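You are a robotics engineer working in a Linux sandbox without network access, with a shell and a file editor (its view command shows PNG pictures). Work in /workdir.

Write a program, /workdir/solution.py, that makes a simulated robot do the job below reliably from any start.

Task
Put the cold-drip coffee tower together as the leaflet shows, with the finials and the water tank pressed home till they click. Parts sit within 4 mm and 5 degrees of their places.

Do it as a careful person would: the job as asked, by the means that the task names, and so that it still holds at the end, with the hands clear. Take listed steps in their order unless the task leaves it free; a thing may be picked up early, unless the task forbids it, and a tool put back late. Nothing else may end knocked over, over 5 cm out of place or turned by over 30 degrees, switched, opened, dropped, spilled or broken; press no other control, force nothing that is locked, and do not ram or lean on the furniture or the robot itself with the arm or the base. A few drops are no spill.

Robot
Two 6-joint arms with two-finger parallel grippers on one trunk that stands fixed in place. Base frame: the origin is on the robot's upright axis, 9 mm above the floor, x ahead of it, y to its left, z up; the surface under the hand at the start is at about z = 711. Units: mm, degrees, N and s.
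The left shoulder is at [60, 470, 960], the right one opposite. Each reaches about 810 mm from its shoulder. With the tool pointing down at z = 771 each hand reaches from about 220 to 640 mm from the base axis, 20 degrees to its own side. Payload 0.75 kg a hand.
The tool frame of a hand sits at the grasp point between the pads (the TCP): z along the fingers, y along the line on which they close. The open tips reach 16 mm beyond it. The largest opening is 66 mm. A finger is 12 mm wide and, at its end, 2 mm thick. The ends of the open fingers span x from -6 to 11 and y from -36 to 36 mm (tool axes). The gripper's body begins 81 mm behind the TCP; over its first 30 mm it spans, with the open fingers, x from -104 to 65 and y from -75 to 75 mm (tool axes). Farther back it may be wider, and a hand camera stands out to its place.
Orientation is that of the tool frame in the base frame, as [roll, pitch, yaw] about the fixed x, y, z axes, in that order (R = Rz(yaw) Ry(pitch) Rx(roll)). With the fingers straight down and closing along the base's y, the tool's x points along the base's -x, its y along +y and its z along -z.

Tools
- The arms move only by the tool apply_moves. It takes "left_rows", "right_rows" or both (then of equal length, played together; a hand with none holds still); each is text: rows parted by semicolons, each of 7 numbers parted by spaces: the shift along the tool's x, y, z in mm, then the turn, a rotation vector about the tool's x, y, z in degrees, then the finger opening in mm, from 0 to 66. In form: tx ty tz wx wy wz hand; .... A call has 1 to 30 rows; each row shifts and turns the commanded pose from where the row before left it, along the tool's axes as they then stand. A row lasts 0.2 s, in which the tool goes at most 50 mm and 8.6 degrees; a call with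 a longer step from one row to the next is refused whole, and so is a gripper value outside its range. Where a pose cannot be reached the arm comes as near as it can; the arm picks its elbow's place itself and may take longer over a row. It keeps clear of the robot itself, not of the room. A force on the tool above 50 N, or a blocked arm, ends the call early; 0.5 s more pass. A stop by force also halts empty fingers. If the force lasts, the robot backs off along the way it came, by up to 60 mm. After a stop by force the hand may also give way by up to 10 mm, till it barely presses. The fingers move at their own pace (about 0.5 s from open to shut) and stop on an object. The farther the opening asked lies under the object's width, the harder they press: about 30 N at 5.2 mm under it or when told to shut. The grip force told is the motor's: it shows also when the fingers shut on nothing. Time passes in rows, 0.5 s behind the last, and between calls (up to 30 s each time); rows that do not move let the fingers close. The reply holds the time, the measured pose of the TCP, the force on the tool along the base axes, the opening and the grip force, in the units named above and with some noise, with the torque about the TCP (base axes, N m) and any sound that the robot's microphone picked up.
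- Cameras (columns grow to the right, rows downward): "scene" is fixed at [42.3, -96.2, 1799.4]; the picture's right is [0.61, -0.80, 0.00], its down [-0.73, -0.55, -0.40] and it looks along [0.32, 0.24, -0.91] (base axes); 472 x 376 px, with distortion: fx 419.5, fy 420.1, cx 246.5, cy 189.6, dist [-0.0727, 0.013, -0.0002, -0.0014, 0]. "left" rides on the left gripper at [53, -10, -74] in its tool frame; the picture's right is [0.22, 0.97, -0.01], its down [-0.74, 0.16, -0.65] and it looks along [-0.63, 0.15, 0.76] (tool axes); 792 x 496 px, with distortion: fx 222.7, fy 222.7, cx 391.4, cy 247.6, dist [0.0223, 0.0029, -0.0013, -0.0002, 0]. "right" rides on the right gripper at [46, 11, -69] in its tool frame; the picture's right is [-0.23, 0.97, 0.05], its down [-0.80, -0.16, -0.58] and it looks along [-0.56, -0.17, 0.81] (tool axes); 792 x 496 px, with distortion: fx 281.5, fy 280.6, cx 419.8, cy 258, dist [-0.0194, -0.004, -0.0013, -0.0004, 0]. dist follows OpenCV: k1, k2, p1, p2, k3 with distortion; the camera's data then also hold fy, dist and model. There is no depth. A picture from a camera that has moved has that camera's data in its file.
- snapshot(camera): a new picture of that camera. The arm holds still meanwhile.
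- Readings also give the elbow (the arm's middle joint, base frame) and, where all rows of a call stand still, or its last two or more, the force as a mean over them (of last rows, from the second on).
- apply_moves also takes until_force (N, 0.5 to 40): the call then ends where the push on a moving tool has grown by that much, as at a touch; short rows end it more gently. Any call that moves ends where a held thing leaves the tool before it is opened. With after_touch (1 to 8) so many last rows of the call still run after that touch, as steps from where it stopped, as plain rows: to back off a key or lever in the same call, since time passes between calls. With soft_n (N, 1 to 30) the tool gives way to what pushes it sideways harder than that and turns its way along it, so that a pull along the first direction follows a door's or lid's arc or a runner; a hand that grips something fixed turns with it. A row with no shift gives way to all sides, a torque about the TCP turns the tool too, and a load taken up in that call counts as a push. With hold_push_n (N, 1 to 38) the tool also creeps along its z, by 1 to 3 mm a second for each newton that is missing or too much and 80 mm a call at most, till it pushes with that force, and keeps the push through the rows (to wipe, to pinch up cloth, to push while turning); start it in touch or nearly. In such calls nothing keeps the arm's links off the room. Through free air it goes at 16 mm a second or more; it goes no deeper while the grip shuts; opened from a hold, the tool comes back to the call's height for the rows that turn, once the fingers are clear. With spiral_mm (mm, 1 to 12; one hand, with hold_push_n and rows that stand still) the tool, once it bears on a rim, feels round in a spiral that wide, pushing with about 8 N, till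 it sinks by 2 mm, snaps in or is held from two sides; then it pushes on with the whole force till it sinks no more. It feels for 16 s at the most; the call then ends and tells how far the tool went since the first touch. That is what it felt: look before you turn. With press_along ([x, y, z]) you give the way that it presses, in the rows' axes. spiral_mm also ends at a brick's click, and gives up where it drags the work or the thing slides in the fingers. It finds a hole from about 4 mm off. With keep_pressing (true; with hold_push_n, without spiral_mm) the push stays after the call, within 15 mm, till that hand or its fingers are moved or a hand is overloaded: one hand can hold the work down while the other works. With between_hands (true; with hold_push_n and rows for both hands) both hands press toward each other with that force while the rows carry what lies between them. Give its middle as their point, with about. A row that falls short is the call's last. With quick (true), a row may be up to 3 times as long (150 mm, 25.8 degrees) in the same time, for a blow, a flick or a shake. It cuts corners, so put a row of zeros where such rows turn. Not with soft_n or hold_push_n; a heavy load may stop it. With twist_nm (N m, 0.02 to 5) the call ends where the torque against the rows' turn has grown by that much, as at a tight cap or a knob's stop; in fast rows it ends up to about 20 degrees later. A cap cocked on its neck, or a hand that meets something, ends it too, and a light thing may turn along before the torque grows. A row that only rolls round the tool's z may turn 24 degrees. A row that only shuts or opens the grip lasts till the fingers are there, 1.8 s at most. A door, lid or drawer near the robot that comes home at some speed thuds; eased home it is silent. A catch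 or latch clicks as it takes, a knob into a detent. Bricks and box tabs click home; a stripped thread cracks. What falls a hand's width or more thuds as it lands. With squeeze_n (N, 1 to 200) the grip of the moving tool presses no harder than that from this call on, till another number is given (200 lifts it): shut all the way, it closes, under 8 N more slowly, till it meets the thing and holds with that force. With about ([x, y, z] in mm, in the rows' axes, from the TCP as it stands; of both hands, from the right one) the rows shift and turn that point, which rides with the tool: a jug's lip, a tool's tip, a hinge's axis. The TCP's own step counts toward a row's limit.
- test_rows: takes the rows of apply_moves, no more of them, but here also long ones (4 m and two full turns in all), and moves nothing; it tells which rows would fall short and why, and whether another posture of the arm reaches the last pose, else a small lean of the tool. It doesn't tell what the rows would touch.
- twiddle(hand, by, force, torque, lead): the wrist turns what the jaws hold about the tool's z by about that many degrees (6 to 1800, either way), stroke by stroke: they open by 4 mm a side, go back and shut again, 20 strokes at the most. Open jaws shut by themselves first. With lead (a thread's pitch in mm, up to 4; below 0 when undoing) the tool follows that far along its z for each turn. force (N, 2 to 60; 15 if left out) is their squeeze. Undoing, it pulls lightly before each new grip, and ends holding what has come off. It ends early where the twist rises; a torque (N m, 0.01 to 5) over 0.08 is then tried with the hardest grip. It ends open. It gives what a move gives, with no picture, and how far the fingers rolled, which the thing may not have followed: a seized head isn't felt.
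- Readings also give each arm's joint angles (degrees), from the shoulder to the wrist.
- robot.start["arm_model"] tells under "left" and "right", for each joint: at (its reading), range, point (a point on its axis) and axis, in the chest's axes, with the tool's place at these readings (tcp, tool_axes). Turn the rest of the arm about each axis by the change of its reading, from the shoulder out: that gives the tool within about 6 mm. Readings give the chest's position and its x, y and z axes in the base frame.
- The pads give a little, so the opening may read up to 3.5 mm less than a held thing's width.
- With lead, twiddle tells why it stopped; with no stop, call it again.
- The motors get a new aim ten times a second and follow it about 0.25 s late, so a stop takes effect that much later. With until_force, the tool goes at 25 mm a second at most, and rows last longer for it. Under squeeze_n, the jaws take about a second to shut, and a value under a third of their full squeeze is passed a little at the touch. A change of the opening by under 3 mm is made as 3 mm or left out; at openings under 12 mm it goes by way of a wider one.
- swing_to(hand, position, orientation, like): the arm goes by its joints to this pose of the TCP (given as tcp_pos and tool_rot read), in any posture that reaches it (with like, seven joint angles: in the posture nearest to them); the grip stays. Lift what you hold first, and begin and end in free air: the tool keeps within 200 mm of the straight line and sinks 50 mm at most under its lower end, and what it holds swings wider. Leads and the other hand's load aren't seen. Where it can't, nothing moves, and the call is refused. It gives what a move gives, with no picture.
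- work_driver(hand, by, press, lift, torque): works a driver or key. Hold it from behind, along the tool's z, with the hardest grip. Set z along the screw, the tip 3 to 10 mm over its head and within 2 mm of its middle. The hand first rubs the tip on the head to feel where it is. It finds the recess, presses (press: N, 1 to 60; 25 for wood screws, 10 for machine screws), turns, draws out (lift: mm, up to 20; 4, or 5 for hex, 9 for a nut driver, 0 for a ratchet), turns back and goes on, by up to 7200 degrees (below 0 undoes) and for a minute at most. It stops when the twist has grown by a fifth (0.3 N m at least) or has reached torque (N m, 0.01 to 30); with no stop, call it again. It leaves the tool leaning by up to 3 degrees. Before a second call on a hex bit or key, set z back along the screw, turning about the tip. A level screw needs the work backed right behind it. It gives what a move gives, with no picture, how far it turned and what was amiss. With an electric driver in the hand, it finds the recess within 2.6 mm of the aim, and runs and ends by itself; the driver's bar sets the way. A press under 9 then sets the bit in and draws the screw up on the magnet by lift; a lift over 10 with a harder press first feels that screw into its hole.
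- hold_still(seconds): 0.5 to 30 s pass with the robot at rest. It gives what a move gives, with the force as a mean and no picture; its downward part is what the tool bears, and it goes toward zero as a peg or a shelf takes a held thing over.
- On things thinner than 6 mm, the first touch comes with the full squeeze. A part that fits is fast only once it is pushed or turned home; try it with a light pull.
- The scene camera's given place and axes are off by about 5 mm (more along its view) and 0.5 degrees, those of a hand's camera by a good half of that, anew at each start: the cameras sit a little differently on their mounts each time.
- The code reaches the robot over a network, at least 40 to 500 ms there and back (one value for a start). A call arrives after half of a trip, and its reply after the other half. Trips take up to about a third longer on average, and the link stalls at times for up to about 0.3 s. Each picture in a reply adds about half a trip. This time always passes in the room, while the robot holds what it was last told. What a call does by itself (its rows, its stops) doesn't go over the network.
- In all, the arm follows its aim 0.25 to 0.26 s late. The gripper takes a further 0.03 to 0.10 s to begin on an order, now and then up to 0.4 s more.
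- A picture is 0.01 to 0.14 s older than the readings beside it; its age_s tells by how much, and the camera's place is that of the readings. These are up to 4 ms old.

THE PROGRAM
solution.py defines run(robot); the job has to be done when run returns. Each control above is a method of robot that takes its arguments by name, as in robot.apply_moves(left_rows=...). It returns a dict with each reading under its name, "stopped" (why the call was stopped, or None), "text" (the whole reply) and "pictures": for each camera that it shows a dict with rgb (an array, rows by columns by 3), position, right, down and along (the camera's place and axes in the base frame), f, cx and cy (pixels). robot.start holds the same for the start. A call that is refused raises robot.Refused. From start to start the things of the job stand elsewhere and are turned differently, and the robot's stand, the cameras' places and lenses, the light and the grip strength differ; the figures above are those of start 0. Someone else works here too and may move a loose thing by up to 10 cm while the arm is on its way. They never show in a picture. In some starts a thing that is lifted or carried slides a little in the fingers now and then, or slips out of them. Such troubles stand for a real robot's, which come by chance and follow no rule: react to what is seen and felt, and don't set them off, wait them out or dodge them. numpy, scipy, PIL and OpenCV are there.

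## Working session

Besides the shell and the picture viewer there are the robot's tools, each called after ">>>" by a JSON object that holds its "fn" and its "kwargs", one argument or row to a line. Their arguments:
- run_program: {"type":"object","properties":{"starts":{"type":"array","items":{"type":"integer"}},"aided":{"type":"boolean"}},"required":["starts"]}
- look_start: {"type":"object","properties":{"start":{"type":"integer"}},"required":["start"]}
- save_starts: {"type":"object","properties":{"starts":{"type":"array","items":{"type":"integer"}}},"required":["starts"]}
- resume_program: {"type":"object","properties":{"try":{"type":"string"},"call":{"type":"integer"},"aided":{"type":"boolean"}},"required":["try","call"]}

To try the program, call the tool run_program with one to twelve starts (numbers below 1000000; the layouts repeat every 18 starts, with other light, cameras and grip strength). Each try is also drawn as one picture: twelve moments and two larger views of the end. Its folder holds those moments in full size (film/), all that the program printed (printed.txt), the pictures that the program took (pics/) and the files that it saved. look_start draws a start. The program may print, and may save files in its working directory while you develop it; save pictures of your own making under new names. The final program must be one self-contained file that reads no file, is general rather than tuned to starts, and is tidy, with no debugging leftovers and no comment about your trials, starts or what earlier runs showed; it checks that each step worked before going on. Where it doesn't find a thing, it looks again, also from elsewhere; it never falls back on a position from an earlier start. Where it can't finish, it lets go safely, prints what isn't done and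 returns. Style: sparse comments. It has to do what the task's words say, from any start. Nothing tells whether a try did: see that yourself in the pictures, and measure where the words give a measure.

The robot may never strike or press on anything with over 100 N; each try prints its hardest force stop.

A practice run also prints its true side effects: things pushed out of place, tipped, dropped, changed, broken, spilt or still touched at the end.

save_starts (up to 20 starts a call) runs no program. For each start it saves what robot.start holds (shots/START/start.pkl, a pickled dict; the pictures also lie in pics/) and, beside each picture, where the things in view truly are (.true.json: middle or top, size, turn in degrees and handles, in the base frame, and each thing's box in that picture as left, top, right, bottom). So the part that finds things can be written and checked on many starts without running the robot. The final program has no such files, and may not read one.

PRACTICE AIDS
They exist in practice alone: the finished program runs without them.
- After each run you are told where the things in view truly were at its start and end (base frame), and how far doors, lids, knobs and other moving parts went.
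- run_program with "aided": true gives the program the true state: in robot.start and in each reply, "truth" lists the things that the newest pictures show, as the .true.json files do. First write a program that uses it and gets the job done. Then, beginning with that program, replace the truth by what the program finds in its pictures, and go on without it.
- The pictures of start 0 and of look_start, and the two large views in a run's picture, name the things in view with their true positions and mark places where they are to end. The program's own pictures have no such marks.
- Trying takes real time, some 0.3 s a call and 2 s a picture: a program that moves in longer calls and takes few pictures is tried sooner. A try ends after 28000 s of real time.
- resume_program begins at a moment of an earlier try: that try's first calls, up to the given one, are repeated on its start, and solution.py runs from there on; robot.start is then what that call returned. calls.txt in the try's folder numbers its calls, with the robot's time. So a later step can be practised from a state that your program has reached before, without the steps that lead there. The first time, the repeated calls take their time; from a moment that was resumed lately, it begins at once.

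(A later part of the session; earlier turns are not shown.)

>>> {"fn": "run_program", "kwargs": {
  "starts": [133,141,142,143,144,145,146,148,149,150,151,153]
}}

```text
start 133: the program ran to its end; ended at 2008 s after 1332 calls; force stops 0; side effects: none; picture: runs/042_start133/film.png
truly, at the start (base frame, mm): tower base middle [476.0, 20.0, 728.0], turned 170.0 degrees; cork coaster middle [454.0, -423.0, 721.0], turned -170.0 degrees; coffee beaker middle [237.0, 214.0, 753.0], turned -78.0 degrees; long tower post middle [448.0, 266.0, 804.0], turned -81.0 degrees; short tower post middle [368.0, 134.0, 783.0], turned -87.0 degrees; long tower post middle [457.0, 212.0, 804.0], turned -81.0 degrees; short tower post middle [369.0, 174.0, 783.0], turned -78.0 degrees; long tower post middle [465.0, 159.0, 804.0], turned -81.0 degrees; short tower post middle [348.0, 260.0, 783.0], turned -85.0 degrees; filter shelf middle [255.0, -230.0, 720.0], turned 162.0 degrees; valve shelf middle [441.0, -208.0, 720.0], turned 27.0 degrees; grounds cup middle [507.0, 317.0, 750.0], turned 155.0 degrees; steel sieve middle [611.0, -309.0, 738.0], turned -94.0 degrees; drip spreader middle [321.0, -415.0, 724.0], turned 94.0 degrees; drip valve middle [255.0, 412.0, 740.0], turned -137.0 degrees; tank lid middle [275.0, 6.0, 730.0], turned 18.0 degrees
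truly, at the end (base frame, mm): tower base middle [476.0, 20.0, 728.0], turned 170.0 degrees; cork coaster middle [476.0, 21.0, 744.0], turned 120.0 degrees; coffee beaker middle [475.0, 22.0, 788.0], turned 47.0 degrees; long tower post middle [426.0, 62.0, 801.0], turned -78.0 degrees; short tower post middle [465.0, -43.0, 916.0], turned -173.0 degrees; long tower post middle [537.0, 43.0, 801.0], turned -180.0 degrees; short tower post middle [537.0, 43.0, 916.0], turned -147.0 degrees; long tower post middle [465.0, -44.0, 801.0], turned -165.0 degrees; short tower post middle [426.0, 61.0, 916.0], turned -18.0 degrees; filter shelf middle [464.0, 31.0, 853.0], turned 50.0 degrees; valve shelf middle [491.0, 26.0, 956.0], turned -69.0 degrees; grounds cup middle [476.0, 20.0, 874.0], turned 176.0 degrees; drip spreader middle [476.0, 20.0, 911.0], turned -126.0 degrees; drip valve middle [476.0, 21.0, 959.0], turned -42.0 degrees; tank lid middle [475.0, 21.0, 1067.0], turned 69.0 degrees; brass finial middle [465.0, -43.0, 971.0], turned -138.0 degrees
The valve shelf has slipped from the fingers; looking for it.
The valve shelf has slipped from the fingers; looking for it.
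The valve shelf has slipped from the fingers; looking for it.
The tower is complete.

start 141: the program ran to its end; ended at 1253 s after 894 calls; force stops 0; side effects: none; picture: runs/042_start141/film.png
truly, at the start (base frame, mm): tower base middle [378.0, -124.0, 723.0], turned -162.0 degrees; cork coaster middle [240.0, -401.0, 717.0], turned 40.0 degrees; coffee beaker middle [281.0, 287.0, 746.0], turned -21.0 degrees; long tower post middle [519.0, 160.0, 793.0], turned -95.0 degrees; short tower post middle [427.0, 55.0, 774.0], turned -93.0 degrees; long tower post middle [515.0, 110.0, 793.0], turned -95.0 degrees; short tower post middle [428.0, 103.0, 774.0], turned -92.0 degrees; long tower post middle [510.0, 60.0, 793.0], turned -95.0 degrees; short tower post middle [429.0, 168.0, 774.0], turned -95.0 degrees; filter shelf middle [387.0, -319.0, 716.0], turned -106.0 degrees; valve shelf middle [263.0, -264.0, 716.0], turned -90.0 degrees; grounds cup middle [377.0, 212.0, 743.0], turned 68.0 degrees; steel sieve middle [640.0, 164.0, 732.0], turned -132.0 degrees; drip spreader middle [483.0, -520.0, 719.0], turned -48.0 degrees; drip valve middle [284.0, 81.0, 734.0], turned 41.0 degrees; tank lid middle [609.0, -454.0, 725.0], turned -176.0 degrees
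truly, at the end (base frame, mm): tower base middle [378.0, -124.0, 723.0], turned -162.0 degrees; cork coaster middle [378.0, -123.0, 738.0], turned -2.0 degrees; coffee beaker middle [379.0, -124.0, 779.0], turned 58.0 degrees; long tower post middle [319.0, -112.0, 791.0], turned -76.0 degrees; short tower post middle [397.0, -181.0, 896.0], turned -46.0 degrees; short tower post middle [418.0, -79.0, 896.0], turned -163.0 degrees; long tower post middle [397.0, -181.0, 791.0], turned -29.0 degrees; short tower post middle [320.0, -112.0, 896.0], turned 163.0 degrees; filter shelf middle [382.0, -138.0, 838.0], turned -162.0 degrees; valve shelf middle [364.0, -121.0, 933.0], turned 78.0 degrees; grounds cup middle [378.0, -124.0, 858.0], turned -33.0 degrees; drip spreader middle [378.0, -124.0, 892.0], turned 28.0 degrees; drip valve middle [379.0, -124.0, 936.0], turned -30.0 degrees; tank lid middle [379.0, -125.0, 1035.0], turned -158.0 degrees; brass finial middle [418.0, -79.0, 947.0], turned 96.0 degrees; brass finial middle [397.0, -181.0, 947.0], turned -41.0 degrees
The tower is complete.

start 142: the program ran to its end; ended at 1219 s after 806 calls; force stops 0; side effects: none; picture: runs/042_start142/film.png
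truly, at the start (base frame, mm): tower base middle [362.0, 40.0, 731.0], turned 124.0 degrees; cork coaster middle [265.0, -298.0, 724.0], turned -158.0 degrees; coffee beaker middle [288.0, 322.0, 757.0], turned 25.0 degrees; long tower post middle [561.0, 288.0, 809.0], turned -98.0 degrees; short tower post middle [462.0, 205.0, 788.0], turned -113.0 degrees; long tower post middle [553.0, 232.0, 809.0], turned -98.0 degrees; short tower post middle [464.0, 245.0, 788.0], turned -98.0 degrees; long tower post middle [545.0, 176.0, 809.0], turned -98.0 degrees; short tower post middle [461.0, 291.0, 788.0], turned -109.0 degrees; filter shelf middle [415.0, -178.0, 723.0], turned -92.0 degrees; valve shelf middle [268.0, -146.0, 723.0], turned -98.0 degrees; grounds cup middle [403.0, 429.0, 753.0], turned 44.0 degrees; steel sieve middle [365.0, 218.0, 741.0], turned -62.0 degrees; drip spreader middle [594.0, -233.0, 727.0], turned 52.0 degrees; drip valve middle [537.0, 341.0, 744.0], turned 74.0 degrees; tank lid middle [422.0, -283.0, 733.0], turned -35.0 degrees
truly, at the end (base frame, mm): tower base middle [362.0, 40.0, 731.0], turned 125.0 degrees; cork coaster middle [362.0, 39.0, 748.0], turned 99.0 degrees; coffee beaker middle [361.0, 38.0, 793.0], turned 102.0 degrees; long tower post middle [356.0, 106.0, 807.0], turned -125.0 degrees; short tower post middle [462.0, 205.0, 788.0], turned -113.0 degrees; long tower post middle [307.0, 1.0, 807.0], turned -170.0 degrees; short tower post middle [464.0, 245.0, 788.0], turned -98.0 degrees; long tower post middle [423.0, 11.0, 807.0], turned -140.0 degrees; short tower post middle [461.0, 291.0, 788.0], turned -109.0 degrees; filter shelf middle [378.0, 32.0, 860.0], turned -115.0 degrees; valve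 shelf middle [268.0, -146.0, 723.0], turned -98.0 degrees; grounds cup middle [362.0, 39.0, 882.0], turned -86.0 degrees; steel sieve middle [362.0, 39.0, 893.0], turned -73.0 degrees; drip spreader middle [435.0, -423.0, 750.0], turned -145.0 degrees; drip valve middle [537.0, 341.0, 744.0], turned 74.0 degrees; tank lid middle [422.0, -283.0, 733.0], turned -35.0 degrees
The tank is not where it was; looking for it.
The spreader is not where it was; looking for it.
The spreader is not where it was; looking for it.
The spreader is not where it was; looking for it.
The spreader is not where it was; looking for it.
The spreader is not where it was; looking for it.
The spreader is not where it was; looking for it.
The spreader is not where it was; looking for it.
The spreader is not where it was; looking for it.
The spreader is not where it was; looking for it.
The spreader is not where it was; looking for it.
The spreader is not where it was; looking for it.
The spreader is not where it was; looking for it.
The spreader is not where it was; looking for it.
Giving up: Trouble('the spreader does not go into its place')
Not done: a spreader is not in place; a short post is not in place; a short post is not in place; a short post is not in place; a valve shelf is not in place; a finial is not in place; a finial is not in place; a finial is not in place; a valve is not in place; a tank is not in place; a lid is not in place

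start 143: the program ran to its end; ended at 1329 s after 926 calls; force stops 0; side effects: none; picture: runs/042_start143/film.png
truly, at the start (base frame, mm): tower base middle [309.0, -83.0, 723.0], turned 126.0 degrees; cork coaster middle [330.0, -503.0, 717.0], turned 82.0 degrees; coffee beaker middle [254.0, 343.0, 745.0], turned -154.0 degrees; long tower post middle [483.0, 196.0, 791.0], turned -92.0 degrees; short tower post middle [390.0, 100.0, 773.0], turned -92.0 degrees; long tower post middle [481.0, 147.0, 791.0], turned -92.0 degrees; short tower post middle [391.0, 149.0, 773.0], turned -92.0 degrees; long tower post middle [480.0, 97.0, 791.0], turned -92.0 degrees; short tower post middle [393.0, 199.0, 773.0], turned -92.0 degrees; filter shelf middle [419.0, -275.0, 716.0], turned -71.0 degrees; valve shelf middle [263.0, -274.0, 716.0], turned 80.0 degrees; grounds cup middle [297.0, 218.0, 742.0], turned 113.0 degrees; steel sieve middle [326.0, 116.0, 732.0], turned -80.0 degrees; drip spreader middle [541.0, -434.0, 719.0], turned 127.0 degrees; drip valve middle [572.0, 339.0, 734.0], turned -77.0 degrees; tank lid middle [474.0, -101.0, 724.0], turned 16.0 degrees
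truly, at the end (base frame, mm): tower base middle [310.0, -84.0, 723.0], turned 126.0 degrees; cork coaster middle [311.0, -85.0, 738.0], turned 73.0 degrees; coffee beaker middle [311.0, -86.0, 778.0], turned -73.0 degrees; short tower post middle [364.0, -109.0, 894.0], turned -157.0 degrees; long tower post middle [262.0, -119.0, 789.0], turned 156.0 degrees; short tower post middle [262.0, -119.0, 894.0], turned 168.0 degrees; long tower post middle [364.0, -109.0, 789.0], turned -159.0 degrees; short tower post middle [304.0, -26.0, 894.0], turned -56.0 degrees; filter shelf middle [324.0, -90.0, 837.0], turned -115.0 degrees; valve shelf middle [309.0, -70.0, 930.0], turned 6.0 degrees; grounds cup middle [310.0, -84.0, 856.0], turned 148.0 degrees; drip spreader middle [310.0, -84.0, 889.0], turned -137.0 degrees; drip valve middle [310.0, -85.0, 933.0], turned -61.0 degrees; tank lid middle [310.0, -85.0, 1031.0], turned -8.0 degrees; brass finial middle [304.0, -26.0, 943.0], turned -140.0 degrees; brass finial middle [364.0, -109.0, 943.0], turned -22.0 degrees
The tower is complete.

start 144: the program ran to its end; ended at 1364 s after 1033 calls; force stops 0; side effects: none; picture: runs/042_start144/film.png
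truly, at the start (base frame, mm): tower base middle [432.0, 189.0, 724.0], turned -33.0 degrees; cork coaster middle [533.0, -153.0, 717.0], turned 105.0 degrees; coffee beaker middle [335.0, 563.0, 750.0], turned -89.0 degrees; long tower post middle [543.0, 441.0, 802.0], turned -97.0 degrees; short tower post middle [433.0, 365.0, 781.0], turned -102.0 degrees; long tower post middle [536.0, 385.0, 802.0], turned -97.0 degrees; short tower post middle [440.0, 417.0, 781.0], turned -80.0 degrees; long tower post middle [529.0, 330.0, 802.0], turned -97.0 degrees; short tower post middle [472.0, 438.0, 781.0], turned -99.0 degrees; filter shelf middle [428.0, -44.0, 716.0], turned 164.0 degrees; valve shelf middle [253.0, -10.0, 716.0], turned -93.0 degrees; grounds cup middle [283.0, 443.0, 746.0], turned 50.0 degrees; steel sieve middle [256.0, 300.0, 734.0], turned 68.0 degrees; drip spreader middle [311.0, -159.0, 720.0], turned 86.0 degrees; tank lid middle [417.0, -304.0, 726.0], turned -33.0 degrees; brass finial middle [529.0, -253.0, 721.0], turned -125.0 degrees
truly, at the end (base frame, mm): tower base middle [432.0, 189.0, 724.0], turned -33.0 degrees; cork coaster middle [432.0, 189.0, 741.0], turned -167.0 degrees; coffee beaker middle [433.0, 190.0, 786.0], turned -48.0 degrees; long tower post middle [366.0, 193.0, 799.0], turned -40.0 degrees; short tower post middle [462.0, 129.0, 917.0], turned 180.0 degrees; long tower post middle [469.0, 245.0, 799.0], turned 155.0 degrees; short tower post middle [469.0, 245.0, 917.0], turned -173.0 degrees; long tower post middle [462.0, 130.0, 799.0], turned 170.0 degrees; short tower post middle [366.0, 193.0, 917.0], turned -73.0 degrees; filter shelf middle [441.0, 175.0, 853.0], turned -153.0 degrees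; valve shelf middle [417.0, 190.0, 958.0], turned 87.0 degrees; grounds cup middle [433.0, 190.0, 874.0], turned 122.0 degrees; drip valve middle [434.0, 189.0, 961.0], turned 151.0 degrees; tank lid middle [433.0, 189.0, 1072.0], turned 158.0 degrees; brass finial middle [366.0, 193.0, 973.0], turned -55.0 degrees; brass finial middle [469.0, 245.0, 973.0], turned 101.0 degrees
The tower is complete.

start 145: the program ran to its end; ended at 1488 s after 993 calls; force stops 0; side effects: none; picture: runs/042_start145/film.png
truly, at the start (base frame, mm): tower base middle [411.0, 17.0, 732.0], turned -88.0 degrees; cork coaster middle [404.0, -382.0, 725.0], turned -139.0 degrees; coffee beaker middle [334.0, 333.0, 755.0], turned -111.0 degrees; long tower post middle [570.0, 254.0, 804.0], turned -101.0 degrees; short tower post middle [456.0, 185.0, 784.0], turned -82.0 degrees; long tower post middle [561.0, 203.0, 804.0], turned -101.0 degrees; short tower post middle [472.0, 220.0, 784.0], turned -101.0 degrees; long tower post middle [551.0, 152.0, 804.0], turned -101.0 degrees; short tower post middle [482.0, 271.0, 784.0], turned -101.0 degrees; filter shelf middle [403.0, -240.0, 724.0], turned -115.0 degrees; valve shelf middle [249.0, -175.0, 724.0], turned -87.0 degrees; grounds cup middle [264.0, 90.0, 752.0], turned 18.0 degrees; steel sieve middle [345.0, 177.0, 741.0], turned 21.0 degrees; drip spreader middle [523.0, -246.0, 728.0], turned 78.0 degrees; drip valve middle [320.0, 410.0, 743.0], turned -168.0 degrees; tank lid middle [282.0, -368.0, 733.0], turned 81.0 degrees
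truly, at the end (base frame, mm): tower base middle [411.0, 18.0, 732.0], turned -88.0 degrees; cork coaster middle [411.0, 19.0, 747.0], turned 160.0 degrees; coffee beaker middle [410.0, 19.0, 789.0], turned -49.0 degrees; long tower post middle [379.0, 71.0, 802.0], turned -114.0 degrees; short tower post middle [473.0, 20.0, 912.0], turned -152.0 degrees; long tower post middle [382.0, -37.0, 802.0], turned -175.0 degrees; short tower post middle [382.0, -36.0, 912.0], turned 170.0 degrees; long tower post middle [473.0, 20.0, 802.0], turned -145.0 degrees; short tower post middle [379.0, 71.0, 912.0], turned -170.0 degrees; filter shelf middle [404.0, 4.0, 852.0], turned 151.0 degrees; valve shelf middle [404.0, 5.0, 950.0], turned 151.0 degrees; grounds cup middle [412.0, 17.0, 872.0], turned 139.0 degrees; drip spreader middle [412.0, 17.0, 907.0], turned 172.0 degrees; drip valve middle [412.0, 18.0, 953.0], turned 58.0 degrees; tank lid middle [412.0, 18.0, 1057.0], turned 3.0 degrees; brass finial middle [382.0, -36.0, 964.0], turned -135.0 degrees
The cup is not where it was; looking for it.
The lid has slipped from the fingers; looking for it.
The tower is complete.

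start 146: the program ran to its end; ended at 1408 s after 1011 calls; force stops 0; side effects: none; picture: runs/042_start146/film.png
truly, at the start (base frame, mm): tower base middle [342.0, -108.0, 736.0], turned -114.0 degrees; cork coaster middle [350.0, -455.0, 729.0], turned -115.0 degrees; coffee beaker middle [542.0, -144.0, 760.0], turned -135.0 degrees; long tower post middle [519.0, 162.0, 809.0], turned -99.0 degrees; short tower post middle [414.0, 72.0, 789.0], turned -99.0 degrees; long tower post middle [511.0, 110.0, 809.0], turned -99.0 degrees; short tower post middle [411.0, 114.0, 789.0], turned -95.0 degrees; long tower post middle [503.0, 58.0, 809.0], turned -99.0 degrees; short tower post middle [429.0, 163.0, 789.0], turned -110.0 degrees; filter shelf middle [375.0, -315.0, 728.0], turned 93.0 degrees; valve shelf middle [232.0, -321.0, 728.0], turned -98.0 degrees; grounds cup middle [286.0, 51.0, 757.0], turned 33.0 degrees; steel sieve middle [301.0, 231.0, 745.0], turned 113.0 degrees; drip spreader middle [212.0, -490.0, 732.0], turned -4.0 degrees; drip valve middle [441.0, 218.0, 748.0], turned -79.0 degrees; tank lid middle [538.0, -516.0, 738.0], turned 111.0 degrees
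truly, at the end (base frame, mm): tower base middle [342.0, -108.0, 736.0], turned -114.0 degrees; cork coaster middle [342.0, -108.0, 752.0], turned -65.0 degrees; coffee beaker middle [342.0, -107.0, 794.0], turned -69.0 degrees; long tower post middle [336.0, -45.0, 807.0], turned -124.0 degrees; short tower post middle [400.0, -133.0, 918.0], turned -109.0 degrees; long tower post middle [291.0, -144.0, 807.0], turned -169.0 degrees; short tower post middle [291.0, -144.0, 918.0], turned -179.0 degrees; long tower post middle [400.0, -133.0, 807.0], turned -49.0 degrees; short tower post middle [336.0, -45.0, 918.0], turned -179.0 degrees; filter shelf middle [329.0, -117.0, 857.0], turned 126.0 degrees; valve shelf middle [340.0, -92.0, 957.0], turned 6.0 degrees; grounds cup middle [342.0, -108.0, 878.0], turned 8.0 degrees; drip spreader middle [342.0, -108.0, 914.0], turned -58.0 degrees; drip valve middle [342.0, -108.0, 960.0], turned -164.0 degrees; tank lid middle [342.0, -108.0, 1064.0], turned 118.0 degrees; brass finial middle [291.0, -144.0, 971.0], turned 81.0 degrees
The tank is not where it was; looking for it.
The sieve is not where it was; looking for it.
The tower is complete.

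start 148: the program ran to its end; ended at 1580 s after 967 calls; force stops 0; side effects: none; picture: runs/042_start148/film.png
truly, at the start (base frame, mm): tower base middle [401.0, 112.0, 741.0], turned 79.0 degrees; cork coaster middle [210.0, -237.0, 734.0], turned -117.0 degrees; coffee beaker middle [229.0, 483.0, 765.0], turned -19.0 degrees; long tower post middle [505.0, 374.0, 814.0], turned -95.0 degrees; short tower post middle [406.0, 277.0, 794.0], turned -95.0 degrees; long tower post middle [500.0, 321.0, 814.0], turned -95.0 degrees; short tower post middle [411.0, 345.0, 794.0], turned -112.0 degrees; long tower post middle [495.0, 268.0, 814.0], turned -95.0 degrees; short tower post middle [419.0, 395.0, 794.0], turned -101.0 degrees; filter shelf middle [257.0, -53.0, 733.0], turned -18.0 degrees; valve shelf middle [399.0, -98.0, 733.0], turned 37.0 degrees; grounds cup middle [331.0, 364.0, 762.0], turned 139.0 degrees; steel sieve middle [261.0, 175.0, 750.0], turned -15.0 degrees; drip spreader middle [381.0, -267.0, 737.0], turned -115.0 degrees; drip valve middle [456.0, 588.0, 753.0], turned 56.0 degrees; tank lid middle [638.0, -222.0, 742.0], turned -147.0 degrees
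truly, at the end (base frame, mm): tower base middle [402.0, 111.0, 741.0], turned 79.0 degrees; cork coaster middle [401.0, 112.0, 757.0], turned 143.0 degrees; coffee beaker middle [401.0, 111.0, 799.0], turned -165.0 degrees; long tower post middle [340.0, 123.0, 812.0], turned -136.0 degrees; short tower post middle [423.0, 52.0, 923.0], turned -167.0 degrees; long tower post middle [443.0, 159.0, 812.0], turned 164.0 degrees; short tower post middle [443.0, 159.0, 923.0], turned 148.0 degrees; long tower post middle [423.0, 52.0, 812.0], turned 180.0 degrees; short tower post middle [340.0, 123.0, 923.0], turned 158.0 degrees; filter shelf middle [386.0, 115.0, 862.0], turned 79.0 degrees; valve shelf middle [387.0, 114.0, 962.0], turned 79.0 degrees; grounds cup middle [401.0, 112.0, 883.0], turned 68.0 degrees; drip spreader middle [402.0, 112.0, 919.0], turned -113.0 degrees; drip valve middle [403.0, 111.0, 965.0], turned -106.0 degrees; tank lid middle [404.0, 111.0, 1070.0], turned -71.0 degrees; brass finial middle [340.0, 123.0, 976.0], turned 0.0 degrees
The tower is complete.

start 149: the program ran to its end; ended at 1622 s after 1123 calls; force stops 0; side effects: none; picture: runs/042_start149/film.png
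truly, at the start (base frame, mm): tower base middle [409.0, 161.0, 731.0], turned -103.0 degrees; cork coaster middle [225.0, -208.0, 724.0], turned -156.0 degrees; coffee beaker middle [624.0, 579.0, 757.0], turned -126.0 degrees; long tower post middle [561.0, 432.0, 809.0], turned -101.0 degrees; short tower post middle [452.0, 338.0, 788.0], turned -101.0 degrees; long tower post middle [550.0, 377.0, 809.0], turned -101.0 degrees; short tower post middle [473.0, 403.0, 788.0], turned -110.0 degrees; long tower post middle [540.0, 321.0, 809.0], turned -101.0 degrees; short tower post middle [483.0, 439.0, 788.0], turned -101.0 degrees; filter shelf middle [446.0, -38.0, 723.0], turned 104.0 degrees; valve shelf middle [254.0, -26.0, 723.0], turned -128.0 degrees; grounds cup middle [350.0, 341.0, 753.0], turned 78.0 degrees; steel sieve middle [269.0, 164.0, 741.0], turned -135.0 degrees; drip spreader middle [351.0, -161.0, 727.0], turned -83.0 degrees; drip valve middle [291.0, 416.0, 744.0], turned 121.0 degrees; tank lid middle [575.0, -184.0, 733.0], turned -42.0 degrees
truly, at the end (base frame, mm): tower base middle [409.0, 162.0, 731.0], turned -103.0 degrees; cork coaster middle [410.0, 162.0, 748.0], turned 175.0 degrees; long tower post middle [390.0, 226.0, 807.0], turned 156.0 degrees; long tower post middle [364.0, 112.0, 807.0], turned -143.0 degrees; short tower post middle [364.0, 112.0, 925.0], turned 162.0 degrees; long tower post middle [474.0, 146.0, 807.0], turned -159.0 degrees; short tower post middle [390.0, 226.0, 925.0], turned 156.0 degrees; filter shelf middle [426.0, 158.0, 860.0], turned -103.0 degrees; valve shelf middle [426.0, 158.0, 966.0], turned -103.0 degrees; grounds cup middle [411.0, 161.0, 882.0], turned 5.0 degrees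; drip valve middle [410.0, 162.0, 969.0], turned 32.0 degrees; tank lid middle [410.0, 162.0, 1081.0], turned 21.0 degrees; brass finial middle [364.0, 112.0, 981.0], turned 109.0 degrees; brass finial middle [474.0, 147.0, 981.0], turned 80.0 degrees; brass finial middle [390.0, 226.0, 981.0], turned 151.0 degrees; water tank middle [410.0, 162.0, 1027.0], turned 167.0 degrees
The beaker is not where it was; looking for it.
The tower is complete.

start 150: the program ran to its end; ended at 1223 s after 994 calls; force stops 0; side effects: none; picture: runs/042_start150/film.png
truly, at the start (base frame, mm): tower base middle [426.0, 65.0, 732.0], turned -36.0 degrees; cork coaster middle [274.0, -459.0, 725.0], turned -52.0 degrees; coffee beaker middle [337.0, 491.0, 757.0], turned 20.0 degrees; long tower post middle [476.0, 315.0, 809.0], turned -85.0 degrees; short tower post middle [384.0, 203.0, 788.0], turned -77.0 degrees; long tower post middle [481.0, 260.0, 809.0], turned -85.0 degrees; short tower post middle [398.0, 239.0, 788.0], turned -94.0 degrees; long tower post middle [485.0, 204.0, 809.0], turned -85.0 degrees; short tower post middle [387.0, 292.0, 788.0], turned -94.0 degrees; filter shelf middle [444.0, -138.0, 724.0], turned -99.0 degrees; valve shelf middle [276.0, -152.0, 724.0], turned -80.0 degrees; grounds cup middle [296.0, 325.0, 754.0], turned -18.0 degrees; steel sieve middle [296.0, 398.0, 742.0], turned 176.0 degrees; drip spreader middle [281.0, -307.0, 727.0], turned -119.0 degrees; drip valve middle [223.0, 205.0, 744.0], turned -6.0 degrees; tank lid middle [504.0, -283.0, 733.0], turned -24.0 degrees
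truly, at the end (base frame, mm): tower base middle [426.0, 65.0, 732.0], turned -36.0 degrees; cork coaster middle [426.0, 66.0, 748.0], turned -150.0 degrees; coffee beaker middle [427.0, 66.0, 793.0], turned -121.0 degrees; long tower post middle [360.0, 73.0, 807.0], turned -29.0 degrees; short tower post middle [453.0, 4.0, 924.0], turned -144.0 degrees; long tower post middle [465.0, 119.0, 807.0], turned 178.0 degrees; short tower post middle [466.0, 119.0, 924.0], turned -174.0 degrees; long tower post middle [453.0, 4.0, 807.0], turned 178.0 degrees; short tower post middle [360.0, 72.0, 924.0], turned 171.0 degrees; filter shelf middle [433.0, 50.0, 860.0], turned -156.0 degrees; valve shelf middle [437.0, 78.0, 965.0], turned -36.0 degrees; grounds cup middle [426.0, 66.0, 881.0], turned 36.0 degrees; drip spreader middle [427.0, 66.0, 919.0], turned 155.0 degrees; drip valve middle [427.0, 64.0, 968.0], turned 93.0 degrees; tank lid middle [427.0, 65.0, 1079.0], turned 1.0 degrees; brass finial middle [453.0, 4.0, 980.0], turned 135.0 degrees
The tower is complete.

start 151: the program ran to its end; ended at 118 s after 78 calls; force stops 0; side effects: none; picture: runs/042_start151/film.png
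truly, at the start (base frame, mm): tower base middle [412.0, 415.0, 728.0], turned 170.0 degrees; cork coaster middle [390.0, -28.0, 721.0], turned -170.0 degrees; coffee beaker middle [222.0, 632.0, 753.0], turned -45.0 degrees; long tower post middle [384.0, 661.0, 804.0], turned -81.0 degrees; short tower post middle [304.0, 529.0, 783.0], turned -87.0 degrees; long tower post middle [393.0, 607.0, 804.0], turned -81.0 degrees; short tower post middle [305.0, 569.0, 783.0], turned -78.0 degrees; long tower post middle [401.0, 553.0, 804.0], turned -81.0 degrees; short tower post middle [284.0, 654.0, 783.0], turned -85.0 degrees; filter shelf middle [191.0, 165.0, 720.0], turned 162.0 degrees; valve shelf middle [377.0, 187.0, 720.0], turned 27.0 degrees; grounds cup middle [202.0, 375.0, 750.0], turned 144.0 degrees; steel sieve middle [547.0, 86.0, 738.0], turned -94.0 degrees; drip spreader middle [257.0, -20.0, 724.0], turned 94.0 degrees; drip valve middle [191.0, 807.0, 740.0], turned -137.0 degrees; tank lid middle [432.0, 732.0, 730.0], turned 18.0 degrees
truly, at the end (base frame, mm): tower base middle [412.0, 415.0, 728.0], turned 170.0 degrees; cork coaster middle [390.0, -28.0, 721.0], turned -170.0 degrees; coffee beaker middle [222.0, 632.0, 753.0], turned -45.0 degrees; short tower post middle [304.0, 529.0, 783.0], turned -87.0 degrees; long tower post middle [393.0, 607.0, 804.0], turned -81.0 degrees; short tower post middle [305.0, 569.0, 783.0], turned -78.0 degrees; long tower post middle [401.0, 553.0, 804.0], turned -81.0 degrees; short tower post middle [284.0, 654.0, 783.0], turned -85.0 degrees; filter shelf middle [191.0, 165.0, 720.0], turned 162.0 degrees; valve shelf middle [377.0, 187.0, 720.0], turned 27.0 degrees; grounds cup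 middle [202.0, 375.0, 750.0], turned 144.0 degrees; steel sieve middle [547.0, 86.0, 738.0], turned -94.0 degrees; drip spreader middle [257.0, -20.0, 724.0], turned 94.0 degrees; drip valve middle [191.0, 807.0, 740.0], turned -137.0 degrees; brass finial middle [462.0, -82.0, 725.0], turned 143.0 degrees; brass finial middle [350.0, 27.0, 725.0], turned 166.0 degrees
Giving up: Trouble('the base is not in sight')
Not done: a coaster is not in place; a beaker is not in place; a long post is not in place; a long post is not in place; a long post is not in place; a filter shelf is not in place; a cup is not in place; a sieve is not in place; a spreader is not in place; a short post is not in place; a short post is not in place; a short post is not in place; a valve shelf is not in place; a finial is not in place; a finial is not in place; a finial is not in place; a valve is not in place; a tank is not in place; a lid is not in place

start 153: the program ran to its end; ended at 1329 s after 920 calls; force stops 0; side effects: none; picture: runs/042_start153/film.png
truly, at the start (base frame, mm): tower base middle [403.0, 14.0, 723.0], turned -87.0 degrees; cork coaster middle [321.0, -321.0, 717.0], turned -84.0 degrees; coffee beaker middle [553.0, 361.0, 746.0], turned -157.0 degrees; long tower post middle [490.0, 291.0, 791.0], turned -85.0 degrees; short tower post middle [417.0, 176.0, 773.0], turned -78.0 degrees; long tower post middle [494.0, 242.0, 791.0], turned -85.0 degrees; short tower post middle [402.0, 246.0, 773.0], turned -76.0 degrees; long tower post middle [498.0, 193.0, 791.0], turned -85.0 degrees; short tower post middle [400.0, 283.0, 773.0], turned -85.0 degrees; filter shelf middle [425.0, -176.0, 716.0], turned -105.0 degrees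; valve shelf middle [279.0, -191.0, 716.0], turned -86.0 degrees; grounds cup middle [284.0, 265.0, 743.0], turned -98.0 degrees; steel sieve middle [360.0, 485.0, 732.0], turned -178.0 degrees; drip spreader middle [336.0, -402.0, 720.0], turned -4.0 degrees; drip valve middle [316.0, 181.0, 734.0], turned -174.0 degrees; tank lid middle [477.0, -373.0, 725.0], turned -135.0 degrees
truly, at the end (base frame, mm): tower base middle [403.0, 14.0, 723.0], turned -87.0 degrees; cork coaster middle [403.0, 14.0, 738.0], turned 159.0 degrees; coffee beaker middle [403.0, 14.0, 778.0], turned -124.0 degrees; long tower post middle [371.0, 63.0, 789.0], turned -22.0 degrees; short tower post middle [461.0, 17.0, 893.0], turned -119.0 degrees; long tower post middle [376.0, -38.0, 789.0], turned 174.0 degrees; short tower post middle [376.0, -39.0, 893.0], turned 154.0 degrees; long tower post middle [461.0, 17.0, 789.0], turned -128.0 degrees; short tower post middle [370.0, 63.0, 893.0], turned -34.0 degrees; filter shelf middle [397.0, 1.0, 836.0], turned 153.0 degrees; valve shelf middle [396.0, 1.0, 928.0], turned 153.0 degrees; grounds cup middle [404.0, 14.0, 855.0], turned -20.0 degrees; drip spreader middle [404.0, 14.0, 889.0], turned 135.0 degrees; drip valve middle [402.0, 13.0, 931.0], turned -126.0 degrees; tank lid middle [402.0, 13.0, 1029.0], turned -26.0 degrees; brass finial middle [461.0, 17.0, 942.0], turned 151.0 degrees
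The tower is complete.
```

```bash
cd /workdir; ls runs | tail -15; wc -l src/*.py
```

```text
041_start137
041_start139
041_start140
042_start133
042_start141
042_start142
042_start143
042_start144
042_start145
042_start146
042_start148
042_start149
042_start150
042_start151
042_start153
   138 src/a_geom.py
   268 src/b_shapes.py
   113 src/c_view.py
   123 src/d_arm.py
   289 src/e_world.py
   313 src/f_find.py
   419 src/g_plan.py
   777 src/h_job.py
  2440 total
```

```bash
cd /workdir; ls runs/042_start142 runs/042_start151; cat runs/042_start142/printed.txt; cat runs/042_start151/printed.txt; ls runs/042_start151/pics
```

```text
runs/042_start142:
calls.txt
film
film.png
pics
printed.txt
solution.py

runs/042_start151:
calls.txt
film
film.png
pics
printed.txt
solution.py
The tank is not where it was; looking for it.
The spreader is not where it was; looking for it.
The spreader is not where it was; looking for it.
The spreader is not where it was; looking for it.
The spreader is not where it was; looking for it.
The spreader is not where it was; looking for it.
The spreader is not where it was; looking for it.
The spreader is not where it was; looking for it.
The spreader is not where it was; looking for it.
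The spreader is not where it was; looking for it.
The spreader is not where it was; looking for it.
The spreader is not where it was; looking for it.
The spreader is not where it was; looking for it.
The spreader is not where it was; looking for it.
Giving up: Trouble('the spreader does not go into its place')
Not done: a spreader is not in place; a short post is not in place; a short post is not in place; a short post is not in place; a valve shelf is not in place; a finial is not in place; a finial is not in place; a finial is not in place; a valve is not in place; a tank is not in place; a lid is not in place
Giving up: Trouble('the base is not in sight')
Not done: a coaster is not in place; a beaker is not in place; a long post is not in place; a long post is not in place; a long post is not in place; a filter shelf is not in place; a cup is not in place; a sieve is not in place; a spreader is not in place; a short post is not in place; a short post is not in place; a short post is not in place; a valve shelf is not in place; a finial is not in place; a finial is not in place; a finial is not in place; a valve is not in place; a tank is not in place; a lid is not in place
000_left.json
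000_left.png
000_right.json
000_right.png
000_scene.json
000_scene.png
006_left.json
006_left.png
010_left.json
010_left.png
013_left.json
013_left.png
017_left.json
017_left.png
021_left.json
021_left.png
026_left.json
026_left.png
030_left.json
030_left.png
034_left.json
034_left.png
037_left.json
037_left.png
041_left.json
041_left.png
045_left.json
045_left.png
048_left.json
048_left.png
054_right.json
054_right.png
057_right.json
057_right.png
061_right.json
061_right.png
065_right.json
065_right.png
068_right.json
068_right.png
073_right.json
073_right.png
077_right.json
077_right.png
081_right.json
081_right.png
084_right.json
084_right.png
088_right.json
088_right.png
092_right.json
092_right.png
095_right.json
095_right.png
```

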